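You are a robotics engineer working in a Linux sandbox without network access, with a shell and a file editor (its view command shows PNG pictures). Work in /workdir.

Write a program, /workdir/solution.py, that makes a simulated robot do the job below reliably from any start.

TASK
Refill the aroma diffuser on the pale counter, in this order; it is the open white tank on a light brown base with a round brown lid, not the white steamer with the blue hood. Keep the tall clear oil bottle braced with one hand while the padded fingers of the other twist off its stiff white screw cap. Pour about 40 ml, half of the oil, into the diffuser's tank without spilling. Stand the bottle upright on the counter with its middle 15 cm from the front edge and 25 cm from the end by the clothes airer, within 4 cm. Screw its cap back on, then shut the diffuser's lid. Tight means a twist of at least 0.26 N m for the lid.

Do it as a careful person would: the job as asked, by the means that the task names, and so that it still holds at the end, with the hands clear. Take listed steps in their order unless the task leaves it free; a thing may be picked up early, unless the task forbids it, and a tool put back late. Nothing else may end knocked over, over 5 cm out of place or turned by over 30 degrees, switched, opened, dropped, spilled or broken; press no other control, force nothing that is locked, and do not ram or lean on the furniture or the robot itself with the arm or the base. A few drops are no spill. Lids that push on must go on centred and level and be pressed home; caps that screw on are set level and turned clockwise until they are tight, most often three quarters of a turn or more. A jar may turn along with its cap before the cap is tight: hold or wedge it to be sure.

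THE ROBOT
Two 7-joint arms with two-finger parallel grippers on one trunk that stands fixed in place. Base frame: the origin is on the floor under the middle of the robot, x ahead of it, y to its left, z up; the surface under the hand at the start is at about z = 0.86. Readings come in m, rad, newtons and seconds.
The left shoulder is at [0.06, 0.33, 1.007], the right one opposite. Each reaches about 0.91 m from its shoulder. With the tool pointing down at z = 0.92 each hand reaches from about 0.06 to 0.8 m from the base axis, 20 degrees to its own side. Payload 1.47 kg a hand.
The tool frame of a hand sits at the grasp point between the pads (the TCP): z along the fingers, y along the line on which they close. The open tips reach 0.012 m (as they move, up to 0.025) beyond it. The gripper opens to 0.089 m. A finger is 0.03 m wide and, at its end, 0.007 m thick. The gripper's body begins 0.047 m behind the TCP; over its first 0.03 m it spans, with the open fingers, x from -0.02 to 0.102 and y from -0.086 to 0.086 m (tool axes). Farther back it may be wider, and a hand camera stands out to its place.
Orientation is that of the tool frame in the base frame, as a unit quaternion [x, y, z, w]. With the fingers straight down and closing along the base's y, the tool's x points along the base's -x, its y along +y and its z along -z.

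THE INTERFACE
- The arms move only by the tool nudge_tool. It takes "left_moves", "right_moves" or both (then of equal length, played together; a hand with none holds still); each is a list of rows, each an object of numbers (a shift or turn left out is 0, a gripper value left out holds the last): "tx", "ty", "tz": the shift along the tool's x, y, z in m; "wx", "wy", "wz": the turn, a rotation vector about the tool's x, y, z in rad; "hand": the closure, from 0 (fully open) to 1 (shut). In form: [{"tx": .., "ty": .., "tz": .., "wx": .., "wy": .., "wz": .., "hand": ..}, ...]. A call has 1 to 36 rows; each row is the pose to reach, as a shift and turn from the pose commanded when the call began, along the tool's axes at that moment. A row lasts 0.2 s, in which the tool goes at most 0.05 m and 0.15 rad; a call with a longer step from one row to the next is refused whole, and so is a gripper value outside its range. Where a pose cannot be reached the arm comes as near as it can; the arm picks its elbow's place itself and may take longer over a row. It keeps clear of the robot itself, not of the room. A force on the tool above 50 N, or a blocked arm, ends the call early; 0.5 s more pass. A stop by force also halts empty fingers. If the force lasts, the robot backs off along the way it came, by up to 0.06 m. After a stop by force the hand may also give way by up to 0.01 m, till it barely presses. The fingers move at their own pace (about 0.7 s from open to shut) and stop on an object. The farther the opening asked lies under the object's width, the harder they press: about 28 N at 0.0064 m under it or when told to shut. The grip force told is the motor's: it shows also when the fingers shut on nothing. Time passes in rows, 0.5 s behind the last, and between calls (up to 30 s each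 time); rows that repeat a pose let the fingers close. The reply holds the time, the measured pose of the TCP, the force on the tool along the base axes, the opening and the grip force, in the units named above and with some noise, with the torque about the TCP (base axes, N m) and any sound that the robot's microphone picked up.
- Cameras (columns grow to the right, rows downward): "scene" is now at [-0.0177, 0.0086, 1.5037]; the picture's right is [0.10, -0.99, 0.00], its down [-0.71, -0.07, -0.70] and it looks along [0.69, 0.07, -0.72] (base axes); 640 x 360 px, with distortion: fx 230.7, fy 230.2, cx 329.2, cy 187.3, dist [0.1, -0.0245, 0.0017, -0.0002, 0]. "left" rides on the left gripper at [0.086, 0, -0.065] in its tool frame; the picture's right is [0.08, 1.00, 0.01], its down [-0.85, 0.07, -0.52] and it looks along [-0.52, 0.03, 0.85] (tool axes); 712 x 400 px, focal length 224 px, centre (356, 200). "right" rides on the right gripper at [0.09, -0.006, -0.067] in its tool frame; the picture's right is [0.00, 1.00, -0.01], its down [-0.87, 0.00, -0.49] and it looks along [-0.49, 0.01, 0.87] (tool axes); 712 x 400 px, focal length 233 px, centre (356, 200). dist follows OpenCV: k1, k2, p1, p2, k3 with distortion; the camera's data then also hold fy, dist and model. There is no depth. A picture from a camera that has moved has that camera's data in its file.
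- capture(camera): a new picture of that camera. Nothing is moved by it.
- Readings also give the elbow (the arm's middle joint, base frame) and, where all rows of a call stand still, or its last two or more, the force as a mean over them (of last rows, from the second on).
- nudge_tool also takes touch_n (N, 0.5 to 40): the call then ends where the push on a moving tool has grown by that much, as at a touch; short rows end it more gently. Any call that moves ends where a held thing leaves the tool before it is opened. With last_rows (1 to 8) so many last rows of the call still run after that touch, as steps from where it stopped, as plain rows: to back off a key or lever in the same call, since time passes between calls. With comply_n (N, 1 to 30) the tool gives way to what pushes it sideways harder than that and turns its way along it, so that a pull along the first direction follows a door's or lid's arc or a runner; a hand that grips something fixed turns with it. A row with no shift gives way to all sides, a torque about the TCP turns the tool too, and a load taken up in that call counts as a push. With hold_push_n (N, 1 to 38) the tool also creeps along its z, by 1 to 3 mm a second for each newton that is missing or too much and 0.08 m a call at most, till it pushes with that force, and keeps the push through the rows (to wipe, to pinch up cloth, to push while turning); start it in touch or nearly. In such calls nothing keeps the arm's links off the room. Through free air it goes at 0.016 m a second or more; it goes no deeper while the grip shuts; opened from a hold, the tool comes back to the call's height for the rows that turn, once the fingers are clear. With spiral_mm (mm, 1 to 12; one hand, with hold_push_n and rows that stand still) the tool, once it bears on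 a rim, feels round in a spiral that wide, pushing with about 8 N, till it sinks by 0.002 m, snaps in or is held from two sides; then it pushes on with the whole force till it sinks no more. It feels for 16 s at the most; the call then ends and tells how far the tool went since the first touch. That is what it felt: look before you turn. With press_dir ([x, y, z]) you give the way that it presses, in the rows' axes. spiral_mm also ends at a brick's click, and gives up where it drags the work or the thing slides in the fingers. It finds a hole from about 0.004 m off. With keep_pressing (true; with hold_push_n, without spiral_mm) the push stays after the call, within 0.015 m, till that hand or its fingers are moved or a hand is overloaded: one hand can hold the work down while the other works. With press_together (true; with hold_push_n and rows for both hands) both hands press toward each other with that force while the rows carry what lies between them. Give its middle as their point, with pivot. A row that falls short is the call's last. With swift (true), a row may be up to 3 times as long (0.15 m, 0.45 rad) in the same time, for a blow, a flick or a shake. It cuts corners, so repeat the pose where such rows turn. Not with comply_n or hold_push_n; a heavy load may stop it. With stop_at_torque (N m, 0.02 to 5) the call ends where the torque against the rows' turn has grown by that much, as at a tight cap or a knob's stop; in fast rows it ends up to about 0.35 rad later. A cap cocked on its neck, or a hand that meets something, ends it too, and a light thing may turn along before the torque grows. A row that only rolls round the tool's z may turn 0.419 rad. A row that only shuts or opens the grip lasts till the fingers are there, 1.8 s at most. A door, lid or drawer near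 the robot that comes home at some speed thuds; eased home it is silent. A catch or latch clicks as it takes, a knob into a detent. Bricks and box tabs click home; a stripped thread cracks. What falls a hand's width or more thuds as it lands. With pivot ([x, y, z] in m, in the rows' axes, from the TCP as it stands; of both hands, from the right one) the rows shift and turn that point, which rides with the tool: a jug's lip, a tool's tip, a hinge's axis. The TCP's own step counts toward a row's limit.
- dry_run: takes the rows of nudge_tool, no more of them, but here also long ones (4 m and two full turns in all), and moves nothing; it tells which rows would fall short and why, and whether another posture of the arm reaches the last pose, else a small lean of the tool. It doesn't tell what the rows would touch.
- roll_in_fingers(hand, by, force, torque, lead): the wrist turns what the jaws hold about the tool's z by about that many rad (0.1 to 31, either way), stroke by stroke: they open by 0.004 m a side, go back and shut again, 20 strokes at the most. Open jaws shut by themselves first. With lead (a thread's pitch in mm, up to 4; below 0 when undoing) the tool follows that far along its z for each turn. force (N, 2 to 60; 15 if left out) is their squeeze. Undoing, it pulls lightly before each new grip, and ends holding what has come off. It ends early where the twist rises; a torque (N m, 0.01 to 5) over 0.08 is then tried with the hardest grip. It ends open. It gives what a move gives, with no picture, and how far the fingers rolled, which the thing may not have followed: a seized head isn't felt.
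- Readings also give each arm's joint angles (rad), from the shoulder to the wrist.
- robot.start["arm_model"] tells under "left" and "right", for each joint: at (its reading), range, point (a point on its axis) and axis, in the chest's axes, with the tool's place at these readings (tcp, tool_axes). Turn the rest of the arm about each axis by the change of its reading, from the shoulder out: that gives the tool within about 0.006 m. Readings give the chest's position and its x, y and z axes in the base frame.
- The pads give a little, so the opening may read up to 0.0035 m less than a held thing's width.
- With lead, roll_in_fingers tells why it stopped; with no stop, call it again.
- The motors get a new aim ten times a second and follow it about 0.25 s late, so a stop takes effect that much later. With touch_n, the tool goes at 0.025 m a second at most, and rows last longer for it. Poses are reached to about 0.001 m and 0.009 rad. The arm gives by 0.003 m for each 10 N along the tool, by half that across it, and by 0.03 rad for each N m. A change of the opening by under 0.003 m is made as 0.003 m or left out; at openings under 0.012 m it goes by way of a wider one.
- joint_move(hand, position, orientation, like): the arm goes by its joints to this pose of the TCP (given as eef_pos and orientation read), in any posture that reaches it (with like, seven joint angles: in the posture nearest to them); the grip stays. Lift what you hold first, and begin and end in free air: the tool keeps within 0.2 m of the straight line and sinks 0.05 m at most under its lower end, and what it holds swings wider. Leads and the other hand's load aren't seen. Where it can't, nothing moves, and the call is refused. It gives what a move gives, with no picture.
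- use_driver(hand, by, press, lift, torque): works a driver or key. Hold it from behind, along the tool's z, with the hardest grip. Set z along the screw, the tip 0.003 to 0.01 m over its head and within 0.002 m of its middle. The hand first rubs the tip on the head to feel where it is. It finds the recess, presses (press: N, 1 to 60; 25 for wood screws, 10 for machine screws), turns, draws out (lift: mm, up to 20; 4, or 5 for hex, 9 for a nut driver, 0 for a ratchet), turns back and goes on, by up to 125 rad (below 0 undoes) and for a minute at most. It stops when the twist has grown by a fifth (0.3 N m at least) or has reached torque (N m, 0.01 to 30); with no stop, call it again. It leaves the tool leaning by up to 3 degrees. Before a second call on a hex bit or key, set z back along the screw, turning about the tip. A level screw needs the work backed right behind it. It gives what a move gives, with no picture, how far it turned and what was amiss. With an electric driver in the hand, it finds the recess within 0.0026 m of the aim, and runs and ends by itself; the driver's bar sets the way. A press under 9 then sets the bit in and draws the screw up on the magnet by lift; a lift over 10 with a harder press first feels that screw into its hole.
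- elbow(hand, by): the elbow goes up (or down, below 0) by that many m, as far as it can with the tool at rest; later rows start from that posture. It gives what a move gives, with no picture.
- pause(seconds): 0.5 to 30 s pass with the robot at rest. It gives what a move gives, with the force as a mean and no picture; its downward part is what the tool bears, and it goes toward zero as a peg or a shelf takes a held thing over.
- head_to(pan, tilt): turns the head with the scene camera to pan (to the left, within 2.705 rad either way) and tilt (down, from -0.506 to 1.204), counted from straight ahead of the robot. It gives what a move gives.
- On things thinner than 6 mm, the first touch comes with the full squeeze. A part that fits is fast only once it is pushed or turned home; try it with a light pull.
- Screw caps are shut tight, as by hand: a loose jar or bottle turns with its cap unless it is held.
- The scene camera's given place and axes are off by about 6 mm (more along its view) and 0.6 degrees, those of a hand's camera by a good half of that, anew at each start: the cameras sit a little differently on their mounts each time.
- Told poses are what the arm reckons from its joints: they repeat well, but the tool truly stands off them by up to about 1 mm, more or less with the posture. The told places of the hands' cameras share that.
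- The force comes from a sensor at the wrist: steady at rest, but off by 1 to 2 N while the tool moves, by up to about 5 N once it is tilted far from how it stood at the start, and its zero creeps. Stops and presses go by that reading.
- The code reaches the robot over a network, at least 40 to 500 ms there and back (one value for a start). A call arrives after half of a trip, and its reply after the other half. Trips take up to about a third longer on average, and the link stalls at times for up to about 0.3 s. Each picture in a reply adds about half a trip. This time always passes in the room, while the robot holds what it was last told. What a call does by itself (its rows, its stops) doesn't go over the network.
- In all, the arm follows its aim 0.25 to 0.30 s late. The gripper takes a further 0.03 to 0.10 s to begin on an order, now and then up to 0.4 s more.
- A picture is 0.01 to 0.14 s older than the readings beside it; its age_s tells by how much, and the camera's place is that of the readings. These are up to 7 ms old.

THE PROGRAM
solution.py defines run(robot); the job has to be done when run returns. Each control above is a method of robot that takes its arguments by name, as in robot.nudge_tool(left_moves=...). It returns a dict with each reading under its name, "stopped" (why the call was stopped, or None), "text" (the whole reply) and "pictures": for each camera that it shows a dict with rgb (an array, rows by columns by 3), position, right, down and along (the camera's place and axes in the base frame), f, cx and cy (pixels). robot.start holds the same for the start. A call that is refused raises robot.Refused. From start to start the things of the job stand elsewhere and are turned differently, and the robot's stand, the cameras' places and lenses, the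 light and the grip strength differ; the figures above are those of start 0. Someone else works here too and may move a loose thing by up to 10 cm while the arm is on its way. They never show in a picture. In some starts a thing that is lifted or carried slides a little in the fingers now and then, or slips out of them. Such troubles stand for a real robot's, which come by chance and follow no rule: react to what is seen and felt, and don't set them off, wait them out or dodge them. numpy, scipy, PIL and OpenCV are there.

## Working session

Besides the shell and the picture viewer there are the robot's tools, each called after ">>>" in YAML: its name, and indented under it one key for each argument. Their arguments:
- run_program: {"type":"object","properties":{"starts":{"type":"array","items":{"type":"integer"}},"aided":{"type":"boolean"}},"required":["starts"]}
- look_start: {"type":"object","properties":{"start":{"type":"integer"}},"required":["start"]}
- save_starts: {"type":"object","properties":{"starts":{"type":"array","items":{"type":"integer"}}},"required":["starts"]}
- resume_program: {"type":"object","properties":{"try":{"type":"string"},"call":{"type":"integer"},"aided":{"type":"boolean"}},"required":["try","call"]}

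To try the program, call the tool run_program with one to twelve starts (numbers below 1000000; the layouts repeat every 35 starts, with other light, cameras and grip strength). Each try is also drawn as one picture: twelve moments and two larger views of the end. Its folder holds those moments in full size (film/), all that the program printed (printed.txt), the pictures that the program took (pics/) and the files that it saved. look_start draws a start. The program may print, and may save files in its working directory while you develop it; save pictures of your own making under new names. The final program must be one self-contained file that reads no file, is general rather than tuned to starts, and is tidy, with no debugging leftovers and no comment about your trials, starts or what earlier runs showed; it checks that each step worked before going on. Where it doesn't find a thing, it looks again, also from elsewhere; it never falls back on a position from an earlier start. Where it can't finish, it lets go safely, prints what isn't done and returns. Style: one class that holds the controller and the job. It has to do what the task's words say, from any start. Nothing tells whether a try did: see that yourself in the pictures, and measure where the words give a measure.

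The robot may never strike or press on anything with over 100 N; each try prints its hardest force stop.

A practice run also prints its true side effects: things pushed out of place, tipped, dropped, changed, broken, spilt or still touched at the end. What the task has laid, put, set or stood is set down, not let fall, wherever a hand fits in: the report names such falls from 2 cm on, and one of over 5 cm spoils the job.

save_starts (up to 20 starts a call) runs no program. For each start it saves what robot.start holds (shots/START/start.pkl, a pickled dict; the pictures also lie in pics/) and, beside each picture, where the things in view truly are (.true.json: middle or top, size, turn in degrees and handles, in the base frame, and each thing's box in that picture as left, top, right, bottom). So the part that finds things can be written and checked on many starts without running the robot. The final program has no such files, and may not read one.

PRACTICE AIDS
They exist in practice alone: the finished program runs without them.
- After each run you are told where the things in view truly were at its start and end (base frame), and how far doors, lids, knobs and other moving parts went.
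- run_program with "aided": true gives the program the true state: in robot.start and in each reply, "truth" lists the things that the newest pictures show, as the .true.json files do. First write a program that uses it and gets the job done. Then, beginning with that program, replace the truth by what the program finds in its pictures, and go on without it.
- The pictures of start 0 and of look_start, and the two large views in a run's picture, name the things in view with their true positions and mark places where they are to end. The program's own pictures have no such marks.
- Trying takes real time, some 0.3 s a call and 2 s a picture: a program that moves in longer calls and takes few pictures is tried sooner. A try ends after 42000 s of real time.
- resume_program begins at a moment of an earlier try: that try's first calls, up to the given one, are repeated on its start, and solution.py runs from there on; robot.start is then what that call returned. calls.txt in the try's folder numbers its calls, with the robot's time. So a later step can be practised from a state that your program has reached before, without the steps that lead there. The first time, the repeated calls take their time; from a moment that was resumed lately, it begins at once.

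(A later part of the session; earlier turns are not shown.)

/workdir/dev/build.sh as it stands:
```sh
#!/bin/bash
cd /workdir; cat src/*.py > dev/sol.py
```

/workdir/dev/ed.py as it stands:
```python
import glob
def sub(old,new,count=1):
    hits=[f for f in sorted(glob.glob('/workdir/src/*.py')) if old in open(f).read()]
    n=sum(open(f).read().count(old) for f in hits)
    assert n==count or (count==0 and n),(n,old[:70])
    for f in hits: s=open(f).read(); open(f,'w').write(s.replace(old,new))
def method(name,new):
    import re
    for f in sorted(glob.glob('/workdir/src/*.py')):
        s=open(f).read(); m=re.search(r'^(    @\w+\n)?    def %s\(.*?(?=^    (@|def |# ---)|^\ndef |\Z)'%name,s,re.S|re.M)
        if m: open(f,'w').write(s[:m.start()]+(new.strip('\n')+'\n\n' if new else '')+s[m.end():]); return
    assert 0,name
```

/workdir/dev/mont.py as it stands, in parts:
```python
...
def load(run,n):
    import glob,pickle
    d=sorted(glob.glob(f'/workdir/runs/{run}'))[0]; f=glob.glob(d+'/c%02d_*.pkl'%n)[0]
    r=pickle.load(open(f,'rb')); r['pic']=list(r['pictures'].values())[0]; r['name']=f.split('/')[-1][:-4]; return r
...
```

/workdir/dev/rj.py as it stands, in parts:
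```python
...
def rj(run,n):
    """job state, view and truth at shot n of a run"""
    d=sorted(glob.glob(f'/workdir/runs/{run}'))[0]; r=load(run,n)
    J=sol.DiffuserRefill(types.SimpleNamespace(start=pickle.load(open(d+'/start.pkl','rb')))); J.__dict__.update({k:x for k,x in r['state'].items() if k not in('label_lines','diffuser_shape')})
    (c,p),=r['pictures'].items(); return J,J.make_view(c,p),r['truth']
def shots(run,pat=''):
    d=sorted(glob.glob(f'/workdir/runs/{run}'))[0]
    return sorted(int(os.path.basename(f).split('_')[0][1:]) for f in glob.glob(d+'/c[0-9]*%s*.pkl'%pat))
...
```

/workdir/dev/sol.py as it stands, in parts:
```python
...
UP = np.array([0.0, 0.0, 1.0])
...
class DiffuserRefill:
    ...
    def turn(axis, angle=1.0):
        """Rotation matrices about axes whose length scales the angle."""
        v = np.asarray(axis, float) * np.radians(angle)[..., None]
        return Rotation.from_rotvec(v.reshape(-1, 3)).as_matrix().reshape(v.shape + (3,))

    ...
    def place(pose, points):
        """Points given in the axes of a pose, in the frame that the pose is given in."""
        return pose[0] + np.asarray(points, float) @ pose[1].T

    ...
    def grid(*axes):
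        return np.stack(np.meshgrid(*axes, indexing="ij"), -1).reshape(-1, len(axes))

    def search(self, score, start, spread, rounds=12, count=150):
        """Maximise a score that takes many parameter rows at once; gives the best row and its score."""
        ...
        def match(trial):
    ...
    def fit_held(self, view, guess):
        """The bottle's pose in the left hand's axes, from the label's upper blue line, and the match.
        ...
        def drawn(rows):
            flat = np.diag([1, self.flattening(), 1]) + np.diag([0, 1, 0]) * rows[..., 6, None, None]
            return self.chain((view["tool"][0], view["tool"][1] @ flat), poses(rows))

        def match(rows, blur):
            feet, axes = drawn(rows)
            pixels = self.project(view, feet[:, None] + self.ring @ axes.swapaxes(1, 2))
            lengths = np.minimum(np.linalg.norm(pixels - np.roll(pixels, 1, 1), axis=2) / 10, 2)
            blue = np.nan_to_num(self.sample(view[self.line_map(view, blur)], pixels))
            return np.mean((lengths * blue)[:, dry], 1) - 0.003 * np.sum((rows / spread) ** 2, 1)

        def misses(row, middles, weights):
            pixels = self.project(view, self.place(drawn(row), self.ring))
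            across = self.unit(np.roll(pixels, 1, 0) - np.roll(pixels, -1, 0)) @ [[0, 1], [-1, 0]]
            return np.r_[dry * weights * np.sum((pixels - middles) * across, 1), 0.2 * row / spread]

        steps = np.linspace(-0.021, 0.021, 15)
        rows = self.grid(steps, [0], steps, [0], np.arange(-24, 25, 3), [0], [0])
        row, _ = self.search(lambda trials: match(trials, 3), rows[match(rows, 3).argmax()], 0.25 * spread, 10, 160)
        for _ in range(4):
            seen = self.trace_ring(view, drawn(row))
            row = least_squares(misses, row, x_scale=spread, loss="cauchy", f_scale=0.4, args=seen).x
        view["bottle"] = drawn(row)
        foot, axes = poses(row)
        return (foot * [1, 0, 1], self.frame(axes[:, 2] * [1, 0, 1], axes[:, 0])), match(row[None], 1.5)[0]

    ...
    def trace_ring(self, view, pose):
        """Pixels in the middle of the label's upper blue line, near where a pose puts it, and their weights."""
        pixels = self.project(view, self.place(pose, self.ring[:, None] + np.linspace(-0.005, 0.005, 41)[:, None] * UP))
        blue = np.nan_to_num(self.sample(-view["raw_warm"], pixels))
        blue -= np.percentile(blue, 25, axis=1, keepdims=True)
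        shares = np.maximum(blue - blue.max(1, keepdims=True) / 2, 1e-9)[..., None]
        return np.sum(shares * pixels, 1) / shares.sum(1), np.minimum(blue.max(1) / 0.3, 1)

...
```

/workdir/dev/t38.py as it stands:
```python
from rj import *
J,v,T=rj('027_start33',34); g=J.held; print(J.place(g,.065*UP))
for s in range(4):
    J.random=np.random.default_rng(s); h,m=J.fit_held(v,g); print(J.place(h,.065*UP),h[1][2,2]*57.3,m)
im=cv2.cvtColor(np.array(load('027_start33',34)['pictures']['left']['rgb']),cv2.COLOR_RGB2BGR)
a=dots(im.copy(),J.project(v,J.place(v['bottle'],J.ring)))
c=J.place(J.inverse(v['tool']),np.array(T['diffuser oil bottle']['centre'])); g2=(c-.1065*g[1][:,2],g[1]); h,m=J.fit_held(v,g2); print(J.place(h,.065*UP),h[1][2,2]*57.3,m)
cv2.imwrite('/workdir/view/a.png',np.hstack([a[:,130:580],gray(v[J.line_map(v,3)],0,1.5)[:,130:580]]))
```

```bash
cd /workdir; cat src/10_geom.py src/20_views.py; cd dev; python t38.py; cat rj.py
```

```text
    # ------------------------------------------------------------------ geometry

    @staticmethod
    def unit(v):
        v = np.asarray(v, float)
        return v / np.maximum(np.linalg.norm(v, axis=-1, keepdims=True), 1e-9)

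    @staticmethod
    def heading(azimuth, dip=0.0):
        """Unit vector at this azimuth that dips below the level by this much."""
        a, d = np.broadcast_arrays(np.radians(azimuth), np.radians(dip))
        return np.stack([np.cos(a) * np.cos(d), np.sin(a) * np.cos(d), -np.sin(d)], -1)

    @staticmethod
    def azimuth(v):
        return np.degrees(np.arctan2(v[..., 1], v[..., 0]))

    @staticmethod
    def wrap(angle, period=360.0):
        return (angle + period / 2) % period - period / 2

    @staticmethod
    def turn(axis, angle=1.0):
        """Rotation matrices about axes whose length scales the angle."""
        v = np.asarray(axis, float) * np.radians(angle)[..., None]
        return Rotation.from_rotvec(v.reshape(-1, 3)).as_matrix().reshape(v.shape + (3,))

    @classmethod
    def frame(cls, z, x):
        """Axes with z as given and x as near to the given x as can be."""
        z = cls.unit(z)
        x = cls.unit(x - z * np.sum(x * z, -1, keepdims=True))
        return np.stack(np.broadcast_arrays(x, np.cross(z, x), z), -1)

    @staticmethod
    def place(pose, points):
        """Points given in the axes of a pose, in the frame that the pose is given in."""
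        return pose[0] + np.asarray(points, float) @ pose[1].T

    @staticmethod
    def chain(outer, inner):
        return outer[0] + (outer[1] @ inner[0][..., None])[..., 0], outer[1] @ inner[1]

    @staticmethod
    def inverse(pose):
        return -pose[0] @ pose[1], pose[1].T

    @classmethod
    def outline(cls, half, height, squareness=2.0, count=24):
        """Points round a level circle or rounded square."""
        rays = cls.heading(np.arange(count) * 360.0 / count)
        reach = np.sum(np.abs(rays) ** squareness, -1, keepdims=True) ** (1 / squareness)
        return half * rays / reach + height * UP

    @staticmethod
    def grid(*axes):
        return np.stack(np.meshgrid(*axes, indexing="ij"), -1).reshape(-1, len(axes))

    def search(self, score, start, spread, rounds=12, count=150):
        """Maximise a score that takes many parameter rows at once; gives the best row and its score."""
        best = np.array(start, float)
        mean, cov = best, np.diag(np.square(spread))
        for _ in range(rounds):
            rows = np.vstack([best, mean, self.random.multivariate_normal(mean, cov, count)])
            values = score(rows)
            elite = rows[np.argsort(-values)[:count // 8]]
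            cov = 0.25 * cov + 0.6 * (elite - mean).T @ (elite - mean) / len(elite)
            best, mean = elite[0], elite.mean(0)
        return best, values.max()

    def pose(self, hand):
        return (np.array(self.reading[hand + "_eef_pos"]),
                Rotation.from_quat(self.reading[hand + "_orientation"]).as_matrix())

    # ------------------------------------------------------------------ pictures

    @staticmethod
    def camera_pose(picture):
        return np.array(picture["position"]), np.stack([picture["right"], picture["down"], picture["along"]], -1)

    def make_view(self, camera, picture):
        """A picture with maps that hardly depend on the light: warm (red over blue) and pink."""
        view = dict(picture, camera=camera)
        if camera in HANDS:
            view["tool"] = self.chain(self.camera_pose(picture), self.mounts[camera])
            view["position"] = picture["position"] + view["tool"][1] @ self.camera_shift[camera]
        rgb = cv2.GaussianBlur(picture["rgb"].astype(np.float32), (0, 0), 0.7)
        red, green, blue = cv2.split(np.log(rgb + 15))
        view["light"] = (red + green + blue) / 3
        view["lit"] = (rgb.max(2) > 45).astype(np.float32)
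        usable = view["lit"] * (rgb.max(2) < 250)
        pale = (usable > 0) & (view["light"] > np.median(view["light"]))
        for name, tint in (("warm", red - blue), ("pink", (red + blue) / 2 - green)):
            view["raw_" + name] = tint
            view[name] = (tint - (np.median(tint[pale]) if pale.any() else 0)) * usable
        return view

    def look(self, camera):
        return self.make_view(camera, self.robot.capture(camera=camera)["pictures"][camera])

    @staticmethod
    def project(view, points):
        """Pixel indices of points; those behind the camera land far outside the picture."""
        rays = points - view["position"]
        depth = np.maximum(rays @ view["along"], 1e-3)
        x, y = rays @ view["right"] / depth, rays @ view["down"] / depth
        if "dist" in view:
            k1, k2, p1, p2, k3 = view["dist"]
            rr = np.minimum(x * x + y * y, 3.0)
            gain = 1 + rr * (k1 + rr * (k2 + rr * k3))
            x, y = (x * gain + 2 * p1 * x * y + p2 * (rr + 2 * x * x),
                    y * gain + 2 * p2 * x * y + p1 * (rr + 2 * y * y))
        return np.stack([view["cx"] + view["f"] * x, view["cy"] + view.get("fy", view["f"]) * y], -1) - 0.5

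    @staticmethod
    def sample(image, pixels):
        """Values of a map at pixel places, NaN outside it."""
        rows, columns = image.shape
        inside = np.all((pixels >= 0) & (pixels < [columns - 1, rows - 1]), -1)
        x, y = np.moveaxis(np.where(inside[..., None], pixels, 0), -1, 0)
        i, j = y.astype(int), x.astype(int)
        upper = image[i, j] + (x - j) * (image[i, j + 1] - image[i, j])
        lower = image[i + 1, j] + (x - j) * (image[i + 1, j + 1] - image[i + 1, j])
        return np.where(inside, upper + (y - i) * (lower - upper), np.nan)

    def calibrate_camera(self, view):
        """Correct a hand camera's given place until it sees the edges of its dark fingers where they are."""
        hand = view["camera"]
        half = self.reading[hand + "_grip_width"] / 2
        sides = np.array([[1, 1, 1], [1, -1, 1]])[:, None]
        points = (np.vstack([np.linspace(a, b, 8) for a, b, _ in FINGER_EDGES]) + [0, half, 0]) * sides
        outward = np.repeat([way for _, _, way in FINGER_EDGES], 8, 0) * sides

        def contrast(shifts, gap):
            outer, inner = (self.sample(view["light"], self.project(
                view, self.place(view["tool"], points + side * outward - shifts[:, None, None]))) for side in (gap, -gap))
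            return np.nan_to_num(np.tanh(outer - inner)).mean((1, 2))

        shifts = self.grid(*[np.arange(-0.012, 0.013, 0.003)] * 3)
        shift = shifts[contrast(shifts, 0.003).argmax()]
        for gap in (0.002, 0.0007):
            shift, _ = self.search(lambda rows: contrast(rows, gap), shift, [gap] * 3, 6, 64)
        quality = contrast(shift[None], 0.0015)[0]
        if quality > 0.4:
            self.camera_shift[hand] = self.camera_shift[hand] + shift
            view["position"] = view["position"] + view["tool"][1] @ shift
        return quality

    def read(self, view, name, points):
        return np.nan_to_num(self.sample(view[name], self.project(view, points)))

    def edge_strength(self, view, points, ahead, blur):
        """From -1 to 1, how clearly an edge runs through each point toward the one just ahead of it."""
        if ("edges", blur) not in view:
            down, right = np.gradient(view["light"])
            squared = (right + 1j * down) ** 2
            view["edges", blur] = gaussian_filter(squared / (np.abs(squared) + 0.025 ** 2), blur)
        pixels = self.project(view, points)
        across = np.angle((self.project(view, ahead) - pixels) @ [1j, -1])
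        return np.real(np.nan_to_num(self.sample(view["edges", blur], pixels)) * np.exp(-2j * across))

    def facing(self, view, places, offsets):
        """Points at offsets (toward the camera, across, up) from each place."""
        toward = self.unit((view["position"] - places) * [1, 1, 0])
        axes = np.stack(np.broadcast_arrays(toward, np.cross(UP, toward), UP), -2)
        return places[:, None] + np.asarray(offsets, float) @ axes

    def spot_contrast(self, view, name, places, radius, limit):
        """How far a ball at each place stands out in a map from what is seen round it."""
        axes = self.frame(places - view["position"], np.array([0.0, 0.1, 1.0])).transpose(0, 2, 1)
        inner, outer = (np.clip(self.read(view, name, places[:, None] + self.outline(r, 0, count=10) @ axes) / limit,
                                -0.3, 1).mean(1) for r in (0.5 * radius, 1.9 * radius))
        return inner - 0.7 * outer

[ 0.001  0.    -0.001]
[-0.001  0.     0.   ] -4.033993221589732 0.5049804454201127
[-0.001  0.    -0.002] -6.902509252728261 0.5322140280197867
[-0.001  0.    -0.002] -6.91558278147453 0.5308357771548543
[-0.001  0.    -0.002] -6.918071291292756 0.5305101224743495
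[-0.001  0.     0.002] 0.2434383782104741 1.0685451360536102
from mont import *; import sol,types,pickle,glob,os
np.set_printoptions(precision=3,suppress=True,linewidth=200); UP=np.array([0,0,1.])
def rj(run,n):
    """job state, view and truth at shot n of a run"""
    d=sorted(glob.glob(f'/workdir/runs/{run}'))[0]; r=load(run,n)
    J=sol.DiffuserRefill(types.SimpleNamespace(start=pickle.load(open(d+'/start.pkl','rb')))); J.__dict__.update({k:x for k,x in r['state'].items() if k not in('label_lines','diffuser_shape')})
    (c,p),=r['pictures'].items(); return J,J.make_view(c,p),r['truth']
def shots(run,pat=''):
    d=sorted(glob.glob(f'/workdir/runs/{run}'))[0]
    return sorted(int(os.path.basename(f).split('_')[0][1:]) for f in glob.glob(d+'/c[0-9]*%s*.pkl'%pat))
def gray(m,lo,hi): return cv2.cvtColor(np.clip((m-lo)/(hi-lo)*255,0,255).astype(np.uint8),cv2.COLOR_GRAY2BGR)
def dots(im,u,c=(0,0,255),fx=1,o=(0,0),r=1):
    for p in (u.reshape(-1,2)-o+.5)*fx-.5:
        if np.all(np.abs(p)<5000): cv2.circle(im,tuple(int(round(x)) for x in p),r,c,-1)
    return im
def why(J,f):
    import mock
    c=J.__class__; J.__class__=mock.M; J.follow=lambda *a,**k:0
    try: f()
    except RuntimeError as e: print(e)
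    print(int(J.last[2].max()*1e3),J.why()); J.__class__=c
```

```bash
cd /workdir/dev; time python t27.py 1 6; time python t27.py 0.3 6 2; grep -n "fit_held" ../src/*.py
```

```text
47 cpu 0.07 [0.552 0.713 0.938]
60 28 tilt err [-0.362  0.177  1.07 ]
85 5 tilt err [-0.232 -0.013  0.661]
97 2 tilt err [0.091 0.295 0.5  ]
47 cpu 0.07 [0.561 0.718 0.923]
60 28 tilt err [-0.357  0.19   1.081]
85 5 tilt err [-0.203  0.099  0.656]
97 2 tilt err [0.091 0.295 0.5  ]
../src/35_bottle.py:48:    def fit_held(self, view, guess):
../src/50_take.py:157:        held, match = self.fit_held(self.look("left"), (foot * [1, 0, 1], axes))
../src/50_take.py:168:        held, match = self.fit_held(view, self.held)
real	0m5.045s
user	0m5.085s
sys	0m0.132s

real	0m4.972s
user	0m5.037s
sys	0m0.123s
```

```bash
cd /workdir/dev; cat > t39.py <<'E'
from rj import *; import time
# robustness of fit_held: share of fits that end clearly under the best match of that shot
S=pickle.load(open('held_set.pkl','rb')); rng=np.random.default_rng(1)
L=[s[:2] for s in S[::5]]+[('027_start33',34)]*6
for st in (7,11,18,33):
    L+=[(f'027_start{st}',n) for n in shots(f'027_start{st}','left')[3::3]]
bad=0;N=0;t0=0
for run,n in L:
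    J,v,T=rj(run,n)
    if J.held is None or v['camera']!='left': continue
    g=J.place(J.held,sol.GRASP_HEIGHT*UP); M=[]
    for big in (0,.2,.3,.6,1):
        R=J.turn([0,1,0],big*rng.uniform(-15,15))@J.held[1]; guess=(g+big*rng.uniform(-1,1,3)*[.012,0,.008]-sol.GRASP_HEIGHT*R[:,2],R)
        t=time.process_time(); held,m=J.fit_held(dict(v),guess); t0+=time.process_time()-t; M.append(m)
    M=np.array(M)
    if M.max()<.4: continue
    b=(M<M.max()-.1).sum(); bad+=b; N+=len(M)
    if b: print(run,n,M)
print(bad,N,'cpu',t0/N)
E
python t39.py
python - <<'E'
from ed import *
sub('''        steps = np.linspace(-0.021, 0.021, 15)
        rows = self.grid(steps, [0], steps, [0], np.arange(-24, 25, 3), [0], [0])
        row, _ = self.search(lambda trials: match(trials, 3), rows[match(rows, 3).argmax()], 0.25 * spread, 10, 160)
        for _ in range(4):
            seen = self.trace_ring(view, drawn(row))
            row = least_squares(misses, row, x_scale=spread, loss="cauchy", f_scale=0.4, args=seen).x
''','''        def refine(row, blur):
            row, _ = self.search(lambda trials: match(trials, blur), row, 0.25 * spread, 10, 160)
            for _ in range(4):
                seen = self.trace_ring(view, drawn(row))
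                row = least_squares(misses, row, x_scale=spread, loss="cauchy", f_scale=0.4, args=seen).x
            return row

        steps = np.linspace(-0.021, 0.021, 15)
        rows = self.grid(steps, [0], steps, [0], np.arange(-24, 25, 3), [0], [0])
        fits = np.array([refine(rows[match(rows, blur).argmax()], blur) for blur in (3, 6)])
        row = fits[match(fits, 1.5).argmax()]
''')
E
./build.sh; python t39.py; python t38.py
```

```text
013_start34 22 [1.042 1.042 1.042 1.155 1.139]
019_start28 25 [1.068 1.068 1.067 1.167 1.063]
027_start33 34 [0.537 1.068 1.068 1.067 1.068]
027_start33 34 [0.537 1.068 1.069 1.065 1.062]
027_start33 34 [0.537 1.068 1.068 1.068 1.063]
027_start33 34 [0.537 1.068 1.067 1.068 1.065]
027_start33 34 [0.537 1.068 1.067 1.065 1.058]
027_start33 34 [0.537 1.068 1.068 1.066 1.059]
10 385 cpu 0.06829241793766223
013_start34 22 [1.042 1.042 1.042 1.155 1.139]
019_start28 25 [1.068 1.068 1.067 1.167 1.063]
4 385 cpu 0.13738254872467523
[ 0.001  0.    -0.001]
[-0.001  0.     0.002] 0.25840813333749657 1.068079453793724
[-0.001  0.     0.002] 0.2585153630527319 1.0680774705185607
[-0.001  0.     0.002] 0.260846254568085 1.0680376889761722
[-0.001  0.     0.002] 0.26060999114590977 1.0680416844345118
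[-0.001  0.     0.002] 0.24270566726708323 1.0685583553256215
```

```bash
cd /workdir; python dev/../dev/ed.py; cd dev; python t27.py 1 3; cd ..; cat src/00_head.py src/05_init.py src/30_room.py src/37_cap.py src/40_arm.py
```

```text
90 cpu 0.14 [0.553 0.72  0.949]
60 56 tilt err [-0.355  0.262  1.131]
85 7 tilt err [-0.222 -0.015  0.656]
97 5 tilt err [0.062 0.28  0.494]
"""Refill the aroma diffuser: uncap the oil, pour half of it, stand and cap the bottle, shut the lid.

The left hand holds the bottle from the side and pours; the right hand works the cap from above.
Things are found by fitting their shapes to the pictures. Lengths are in m, angles in degrees
unless they go to the robot, and volumes in ml. A pose is a pair (position, rotation matrix).
"""
import cv2
import numpy as np
from scipy.ndimage import gaussian_filter
from scipy.optimize import least_squares, minimize
from scipy.spatial.transform import Rotation, Slerp

UP = np.array([0.0, 0.0, 1.0])
HANDS = ("left", "right")
CAMERAS = ("scene", *HANDS)
ROW_TIME = 0.2

# Edges of a finger, measured from its pad in tool axes: both ends and the way out of the finger.
FINGER_EDGES = (((0.011, 0, 0.0115), (-0.011, 0, 0.0115), (0, -1, 0)),
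                ((-0.014, 0, 0.009), (-0.014, 0, -0.016), (0, -1, 0)),
                ((0.014, 0.0015, 0.0115), (0.014, 0.0055, 0.0115), (0, 0, 1)),
                ((0.014, 0.0077, 0.01), (0.014, 0.0077, 0.001), (0, 1, 0)))

# Balls (x, y, z, radius) that hold a gripper with its camera, and its open fingers.
HAND_BALLS = np.array([(0, 0.022, -0.075, 0.031), (0, -0.022, -0.075, 0.031), (0, 0, -0.125, 0.044), (0, 0, -0.19, 0.042),
                       (0, 0, -0.25, 0.046), (0.05, 0, -0.095, 0.018), (0.09, 0, -0.078, 0.024)])
OPEN_HAND_BALLS = np.vstack([HAND_BALLS] + [[(0, 0.046 * s, 0, 0.016), (0, 0.055 * s, -0.028, 0.018),
                                             (0, 0.064 * s, -0.055, 0.022)] for s in (-1, 1)])
FOREARM_RADII = (0.048, 0.048, 0.052, 0.06, 0.075, 0.048, 0.048)
SHUT_HAND_BALLS = np.vstack([HAND_BALLS, (0, 0.034, -0.042, 0.019), (0, -0.034, -0.042, 0.019)])
SHUT_TIP, TIP_HALF = 0.025, 0.014
RIGHT_POSTURE = (0.2, -0.6, -0.3, 2.1, 0.7, 1.4, -1.4)
ARM_SPAN, STRAIGHT_ELBOW = 0.66, 0.55
TRUNK_RADIUS = 0.05

# The furniture, measured from the counter's front left corner.
COUNTER_HEIGHT = 0.86
COUNTER_THICKNESS = 0.035
WALL_DEPTH = 0.59
SHELF = (0.42, 0.37, 0.51)
AIRER_GAP = 0.28
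CLUTTER_HEIGHT = {"left": 0.0, "right": 0.08}
GOAL = (0.15, 0.25)
CAP_SPOT = (0.16, 0.41)
POSTS = {"left": (0.17, 0.15, 0.25, 10), "right": (0.17, 0.64, 0.31, 22)}
USUAL_AZIMUTH = {"left": -85.0, "right": 70.0}
DRAW_BACK = {"left": 0.085, "right": 0.05}

# The bottle, measured from the middle of its foot.
BODY_HALF = 0.0374
BODY_SQUARENESS = 3.15
INNER_HALF, INNER_FLOOR = 0.0357, 0.003
RING_HEIGHT = 0.1085
BAND_HEIGHT = 0.0245
GRASP_HEIGHT = 0.065
BOTTLE_BALLS = np.array([(0, 0, z, radius) for z, radius in ((0.025, 0.045), (0.065, 0.044), (0.105, 0.044),
                                                             (0.145, 0.03), (0.175, 0.021), (0.2, 0.02))])
BOTTLE_PROFILE = ((0.122, 0.04), (0.17, 0.015), (0.186, 0.0185))
MOUTH_HEIGHT = 0.213
CAP_TOP = 0.216
CAP_RADIUS = 0.0185
CAP_GRIP_HEIGHT = 0.208
CAP_LENGTH = 0.03
CAP_LEAD, CAP_TORQUE = 3, 0.42

# The pour: the tilts to carry the bottle at and just short of the flow, and what it keeps at steeper ones.
DOSE, DOSE_TOLERANCE = 40.0, 5.0
CARRY_TILT, POUR_START = 72.0, 92.0
EMPTY_TILT, KEPT_PER_DEGREE = 111.0, 6.6

# The diffuser, measured from the middle of its foot, and its lid, measured from the hinge.
RIM_HEIGHT = 0.115
HINGE = np.array([0.056, 0.0, 0.116])
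LID_OPEN = 95.0
LID_PROFILE = ((0.0, 0.054), (0.022, 0.054), (0.082, 0.007))
TAB_ROOT, TAB_END, TAB_BACK = 0.109, 0.128, 0.007
LID_TAB, LID_SHOULDER = np.array([(-0.118, 0, TAB_BACK), (-0.073, 0.037, 0.036)])


class DiffuserRefill:
    """The controller and the job."""

    def __init__(self, robot):
        self.robot = robot
        self.reading = robot.start
        self.random = np.random.default_rng(0)
        self.mounts = {hand: self.chain(self.inverse(self.camera_pose(robot.start["pictures"][hand])), self.pose(hand))
                       for hand in HANDS}
        self.camera_shift = {hand: np.zeros(3) for hand in HANDS}
        self.corner = self.counter_axes = self.diffuser = self.held = None
        self.neighbours, self.height_known = [], False
        self.neck_offset = np.zeros(3)
        self.cap_state, self.cap_turn = "tight", 0.0
        self.oil, self.oil_to_keep = 2 * DOSE, None
        self.ring = self.outline(BODY_HALF, RING_HEIGHT, BODY_SQUARENESS, 56)
        self.label_lines = np.vstack([self.ring, self.outline(BODY_HALF, BAND_HEIGHT, BODY_SQUARENESS, 24)])
        self.diffuser_shape = (
            np.vstack([self.outline(half, z, 14.0, 16) for half, z in ((0.0645, 0.006), (0.0645, 0.038), (0.058, 0.046))]),
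            np.vstack([self.outline(half, z, 4.0, 16) for half, z in ((0.05, 0.047), (0.05, RIM_HEIGHT))]),
            np.vstack([self.outline(radius, z, count=16) for z, radius in LID_PROFILE]) - [HINGE[0], 0, 0],
            self.grid([-TAB_END, -0.1], [-0.014, 0.014], [0.002, TAB_BACK]))

    # ------------------------------------------------------------------ finding the counter and its things

    def on_counter(self, depth, along, height=0.0):
        """The point this far behind the front edge, from the left end and above the top."""
        return self.corner + np.stack(np.broadcast_arrays(depth, -along, height), -1) @ self.counter_axes.T

    def counter_places(self, height=0.0, step=0.01):
        depth, along = self.grid(np.arange(0.06, 0.6, step), np.arange(0.05, 0.8, step)).T
        return self.on_counter(depth, along, height)

    def fit_counter(self, views, height):
        """Fit the front edge and the left end, where the pale top meets the dark below it."""
        def contrasts(rows, gap):
            corner = np.c_[rows[:, :2], np.full(len(rows), height)]
            back, along = self.heading(rows[:, 2]), self.heading(rows[:, 2] - 90)
            sums = []
            for run, inward, length in ((along, back, 0.8), (back, along, 0.3), (-along, back, 0.12)):
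                steps = []
                for view in views:
                    sees_side = np.sum((view["position"] - corner) * inward, -1, keepdims=True) < 0
                    edge = ((corner - COUNTER_THICKNESS * sees_side * UP)[:, None]
                            + np.linspace(0.01, length, 20)[:, None] * run[:, None])
                    inner, outer = (self.sample(view["light"], self.project(view, edge + side * inward[:, None]))
                                    for side in (gap, -gap))
                    steps.append(np.nan_to_num(np.tanh((inner - outer) / 0.6)).mean(1))
                sums.append(np.mean(steps, 0))
            return np.array([sums[0], sums[1] - 0.7 * np.maximum(sums[2], 0)])

        rows = self.grid(np.arange(0.06, 0.44, 0.025), np.arange(0.15, 0.55, 0.025), np.arange(-15, 16, 3.0))
        best = rows[contrasts(rows, 0.025).sum(0).argmax()]
        for gap in (0.012, 0.004):
            best, _ = self.search(lambda r: contrasts(r, gap).sum(0), best, [gap, gap, 100 * gap], 6, 80)
        self.corner, self.counter_axes = np.array([best[0], best[1], height]), self.turn(UP, best[2])
        return contrasts(best[None], 0.008).min()

    def find_neighbours(self, views):
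        """The tall things near the job as (place, radius, height): the blue hood and the pink pump."""
        found = []
        for name, limit, level, size, radius, height in (("warm", -0.22, 0.185, 0.05, 0.085, 0.24),
                                                         ("pink", 0.25, 0.14, 0.016, 0.035, 0.18)):
            def score(places):
                return np.mean([self.spot_contrast(view, name, places, size, limit) for view in views], 0)

            places = self.counter_places(level, 0.008)
            place, contrast = self.search(score, places[score(places).argmax()], [0.01] * 3, 6, 96)
            if contrast > 0.15:
                found.append((place, radius, height))
        return found

    def diffuser_poses(self, state):
        """Poses of the diffuser's foot and its lid; the state is (x, y, z, yaw, lid angle, two tilts)."""
        body = state[:3], self.turn([state[5], state[6], 0]) @ self.turn(UP, state[3])
        return body, self.chain(body, (HINGE, self.turn([0, 1, 0], state[4])))

    def with_lid(self, angle):
        return np.r_[self.diffuser[:4], angle, self.diffuser[5:]]

    def lid_pose(self, angle):
        return self.diffuser_poses(self.with_lid(angle))[1]

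    def diffuser_parts(self, state):
        """Corner points of base, tank, lid and tab."""
        body, lid = self.diffuser_poses(state)
        return [self.place(pose, part) for pose, part in zip((body, body, lid, lid), self.diffuser_shape)]

    def spot_diffuser(self, views):
        """Rough state of the open diffuser: a white tank on a brown base, beside a raised brown lid."""
        places, lid = self.counter_places(), self.counter_places(0.17)
        parts = ((1.0, [(0.066, y, 0.025) for y in (-0.035, -0.012, 0.012, 0.035)]
                  + [(0.02, y, 0.035) for y in (-0.064, 0.064)]),
                 (-0.6, [(0.05, y, z) for y in (-0.03, 0, 0.03) for z in (0.07, 0.1)]),
                 (-0.6, [(0.105, y, 0) for y in (-0.04, 0, 0.04)] + [(0.02, y, 0.02) for y in (-0.105, 0.105)]))
        body = np.mean([sum(weight * np.clip(self.read(view, "warm", self.facing(view, places, offsets)) / 0.25,
                                             -0.3, 1).mean(1) for weight, offsets in parts) for view in views], 0)
        raised = np.mean([self.spot_contrast(view, "warm", lid, 0.045, 0.25) for view in views], 0)
        bodies, lids = np.argsort(-body)[:150], np.argsort(-raised)[:300]
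        apart = places[lids] - places[bodies, None]
        total = body[bodies, None] + raised[lids] - ((np.linalg.norm(apart, axis=-1) - 0.082) / 0.04) ** 2
        i, j = np.unravel_index(total.argmax(), total.shape)
        return np.array([*places[bodies[i]], self.azimuth(apart[i, j]), 90, 0, 0])

    def fit_diffuser(self, views, state, rounds=2):
        """Refine the diffuser's state by matching its drawn shape to the warm maps; gives it and the match."""
        patches = []
        for view in views:
            pixels = self.project(view, np.vstack(self.diffuser_parts(state)))
            pad = 0.15 * np.ptp(pixels, axis=0).max()
            limit = view["warm"].shape[::-1]
            low, high = (np.clip(p, 0, limit).astype(int) for p in (pixels.min(0) - pad, pixels.max(0) + pad))
            if np.min(high - low) < 20:
                continue
            size = np.round((high - low) * 170 / np.max(high - low)).astype(int)
            warm, lit = (cv2.resize(view[name][low[1]:high[1], low[0]:high[0]], tuple(size.tolist()))
                         for name in ("warm", "lit"))
            warm = np.clip(warm, -0.12, 0.35)
            warm = (warm - np.sum(warm * lit) / (lit.sum() + 1)) * lit
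            weight = 0.3 if view["camera"] == "scene" else 1.0
            patches.append((view, low, size / (high - low), warm / (np.linalg.norm(warm) + 1e-6), lit, weight))

        def match(trial):
            parts, total = self.diffuser_parts(trial), 0.0
            ends = np.cumsum([len(part) for part in parts])[:-1]
            for view, low, zoom, warm, lit, weight in patches:
                pixels = (self.project(view, np.vstack(parts)) - low + 0.5) * zoom - 0.5
                drawn = np.zeros_like(warm)
                for corners, tint in zip(np.split(np.clip(pixels * 16, -3e4, 3e4).astype(np.int32), ends),
                                         (1.0, -0.3, 1.0, 1.0)):
                    cv2.fillConvexPoly(drawn, cv2.convexHull(corners), tint, shift=4)
                drawn *= lit
                power = np.vdot(drawn, drawn) - drawn.sum() ** 2 / (lit.sum() + 1)
                total += weight * np.vdot(drawn, warm) / np.sqrt(power + 1)
            return total / (sum(patch[-1] for patch in patches) + 1e-9)

        def cost(steps):
            trial = state + steps * scale
            tilt = np.hypot(*trial[5:])
            return (-match(trial) + 0.008 * tilt + level_weight * (trial[2] - self.corner[2] - 0.0012 * tilt) ** 2
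                    + 0.002 * (trial[4] - np.clip(trial[4], 0, LID_OPEN)) ** 2)

        scale, level_weight = np.array([0.01, 0.01, 0.006, 12, 10, 2, 2]), 1000 if self.height_known else 20
        for _ in range(rounds):
            simplex = np.vstack([np.zeros(7), -np.eye(7)])
            fit = minimize(cost, simplex[0], method="Nelder-Mead",
                           options=dict(initial_simplex=simplex, maxfev=220, xatol=0.03, fatol=1e-4))
            state, scale = state + fit.x * scale, -0.6 * scale
        return state, match(state)

    # ------------------------------------------------------------------ finding a fallen cap

    def cap_match(self, view, centres, axes, blur):
        """How well the rims and sides of caps with these centres and axes show as edges."""
        frames = self.frame(axes, view["position"] - centres).swapaxes(1, 2)
        circle, run = self.outline(CAP_RADIUS - 0.0005, 0), np.linspace(-0.5, 0.5, 7)[:, None] * CAP_LENGTH * UP
        points = np.vstack([circle + run[0], circle + run[-1], run[1:-1] + circle[6], run[1:-1] + circle[18]])
        tangents = np.vstack([self.unit(np.cross(UP, circle))] * 2 + [UP] * 10)
        rays = (frames @ (view["position"] - centres)[..., None])[:, None, :, 0] - points
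        shown = (np.sum((rays * points)[..., :2], -1) > 0) | (rays[..., 2] * points[:, 2] > 0) | (tangents[:, 2] > 0)
        lines = (centres[:, None] + (points + step * tangents) @ frames for step in (0, 0.001))
        return np.sum(shown * self.edge_strength(view, *lines, blur), 1) / 46

    def fit_cap(self, views, place, reach=0.016):
        """Centre, axis and match of a cap that stands or lies on the counter near a place."""
        found, steps = [], np.arange(-reach, reach + 0.001, 0.004)
        for dip, height, azimuths in ((-90, CAP_LENGTH / 2, [0]), (0, CAP_RADIUS, np.arange(0, 180, 20))):
            def score(blur):
                return lambda rows: (np.mean([self.cap_match(view, rows[:, :3], self.heading(rows[:, 3], dip), blur)
                                              for view in views], 0) - 2000 * (rows[:, 2] - self.corner[2] - height) ** 2)

            rows = self.grid(place[0] + steps, place[1] + steps, [self.corner[2] + height], azimuths)
            row, match = self.search(score(0.7), rows[score(2)(rows).argmax()], [0.002, 0.002, 0.002, 8], 8, 64)
            found.append((np.array([*row[:2], rows[0, 2]]), self.heading(row[3], dip), match))
        return max(found, key=lambda entry: entry[2])

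    def spot_cap(self, view):
        """The best fit of a cap to the small pale things that have bare counter round them."""
        pale = (np.hypot(view["warm"], view["pink"]) < 0.15) & (view["light"] > np.median(view["light"]) - 0.9)
        detail = np.minimum(gaussian_filter(np.hypot(*np.gradient(view["light"])), 1.5) / 0.05, 1)
        plain = np.clip(1 - 10 * gaussian_filter(1.0 * (view["pink"] > 0.25), 5), 0, 1)
        view["marked"], view["bare"] = plain * pale * detail, pale * (1 - detail)
        places = self.on_counter(*self.grid(np.arange(0.025, WALL_DEPTH, 0.008), np.arange(0.025, 1.1, 0.008)).T, CAP_RADIUS)
        rims, around = (places[:, None] + self.outline(radius, 0) for radius in (CAP_RADIUS, 0.045))
        bare = np.average(self.read(view, "bare", around), 1, (around - self.corner) @ self.counter_axes[:, 0] > 0.02)
        values, found = self.read(view, "marked", rims).mean(1) * bare, []
        for _ in range(4):
            place = places[values.argmax()]
            centre, axis, match = self.fit_cap([view], place)
            found.append((centre, axis, match * values.max()))
            values[np.linalg.norm(places - place, axis=1) < 0.04] = 0
        return max(found, key=lambda entry: entry[2])

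    def closed_end(self, views, centre, axis):
        """The cap's axis, turned toward its closed end; the open one looks dark inside."""
        view = max(views, key=lambda entry: abs(axis @ (entry["position"] - centre)))
        axis = axis * np.sign(axis @ (view["position"] - centre))
        end = self.place((centre, self.frame(axis, self.heading(45, 45))), self.outline(0.007, CAP_LENGTH / 2))
        inside, around = (np.median(self.read(view, "light", points)) for points in (end, centre + self.outline(0.04, 0)))
        return -axis if inside < around - 0.42 else axis

    # ------------------------------------------------------------------ what the arms can reach

    def arm_frames(self, hand, joints):
        """Tool poses, joint points and joint axes for rows of joint angles."""
        model, chest = self.robot.start["arm_model"][hand], np.array(self.robot.start["chest position"])
        axes, shift, points, lines = np.tile(np.eye(3), (len(joints), 1, 1)), chest, [], []
        for point, axis, angles in zip(model["point"], self.unit(model["axis"]), (joints - model["at"]).T):
            points.append(axes @ point + shift)
            lines.append(axes @ axis)
            cross, angles = np.cross(np.eye(3), axis), angles[:, None, None]
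            axes = axes @ (np.eye(3) + np.sin(angles) * cross + (1 - np.cos(angles)) * (cross @ cross))
            shift = points[-1] - axes @ point
        tool = axes @ model["tcp"] + shift, axes @ np.transpose(model["tool_axes"])
        return tool, np.stack(points, 1), np.stack(lines, 1)

    def trace_arm(self, hand, paths):
        """Follow paths (path, step) from the present posture: forearm points, and the reach to spare in m."""
        low, high = np.transpose(self.robot.start["arm_model"][hand]["range"])
        joints = np.tile(self.reading[hand + "_joint angles"], (len(paths[0]), 1))
        traced, spare = [], []
        for position, axes in zip(paths[0].swapaxes(0, 1), paths[1].swapaxes(0, 1)):
            joints[:, 3] = np.maximum(joints[:, 3], STRAIGHT_ELBOW)
            for _ in range(4):
                tool, points, lines = self.arm_frames(hand, joints)
                error = np.c_[position - tool[0], 0.125 * np.cross(tool[1], axes, axis=1).sum(2)]
                rates = np.concatenate([np.cross(lines, tool[0][:, None] - points), 0.25 * lines], 2)
                step = (rates @ np.linalg.solve(rates.swapaxes(1, 2) @ rates + 2e-4 * np.eye(6), error[..., None]))[..., 0]
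                joints = np.clip(joints + step / np.maximum(1, 3 * np.abs(step).max(1, keepdims=True)), low, high)
            forearm = np.linspace(points[:, 4], points[:, 3], 5, axis=1)
            traced.append(np.concatenate([forearm, forearm[:, :2] + 0.065 * lines[:, 5:6]], 1))
            stretch = np.linalg.norm(points[:, 4] - points[:, 0], axis=1)
            spare.append(np.min([0.2 * np.minimum(joints - low, high - joints).min(1), ARM_SPAN - stretch,
                                 0.06 - 10 * np.linalg.norm(error, axis=1)], 0))
        return np.stack(traced, 1), np.stack(spare, 1)

    @staticmethod
    def outside(*gaps):
        """Distance from a solid, given those from its faces."""
        gaps = np.array(gaps)
        return np.linalg.norm(np.maximum(gaps, 0), axis=0) + np.minimum(gaps.max(0), 0)

    def lid_distance(self, points, angle):
        x, y, z = np.moveaxis(self.place(self.inverse(self.lid_pose(angle)), points), -1, 0)
        cone = np.hypot(x + HINGE[0], y) - np.interp(z, *zip(*LID_PROFILE)), -z, z - LID_PROFILE[-1][0]
        tab = np.abs(x + TAB_ROOT) - (TAB_END - TAB_ROOT), np.abs(y) - 0.014, np.abs(z) - TAB_BACK
        return np.minimum(self.outside(*cone), self.outside(*tab))

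    def room_distance(self, points, things, lid=True):
        """Distance of points from the furniture, the diffuser and upright things (place, radius, height)."""
        depth, left, height = np.moveaxis((points - self.corner) @ self.counter_axes, -1, 0)
        gaps = [height, WALL_DEPTH - depth, self.outside(SHELF[0] - depth, -left - SHELF[1], SHELF[2] - height),
                self.outside(AIRER_GAP - left, -depth), np.linalg.norm(points[..., :2], axis=-1) - TRUNK_RADIUS]
        gaps += [self.outside(np.linalg.norm((points - place)[..., :2], axis=-1) - radius, height - top)
                 for place, radius, top in things]
        local = self.place(self.inverse(self.diffuser_poses(self.diffuser)[0]), points)
        gaps += [self.outside(np.linalg.norm(local[..., :2], squareness, -1) - half, local[..., 2] - top)
                 for half, top, squareness in ((0.065, 0.046, 8), (0.051, RIM_HEIGHT, 4))]
        if lid:
            gaps.append(self.lid_distance(points, self.diffuser[4]))
        return np.min(gaps, 0)

    def room_along(self, hand, paths, balls, things, lid=True):
        """The room (path, step), in m, that paths leave to the arm and to balls on the tool."""
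        forearm, spare = self.trace_arm(hand, paths)
        centres = np.concatenate([paths[0][:, :, None] + balls[:, :3] @ paths[1].swapaxes(2, 3), forearm], 2)
        radii = np.r_[balls[:, 3], FOREARM_RADII]
        over_clutter = (forearm[..., 2] - FOREARM_RADII).min(2) - self.corner[2] - CLUTTER_HEIGHT[hand]
        return np.min([(self.room_distance(centres, things, lid) - radii).min(2), over_clutter, spare], 0)

    def rate_paths(self, hand, paths, balls, things, lid=True, first=0):
        """The least room along each path, from a step on."""
        return self.room_along(hand, paths, balls, things, lid)[:, first:].min(1)
```

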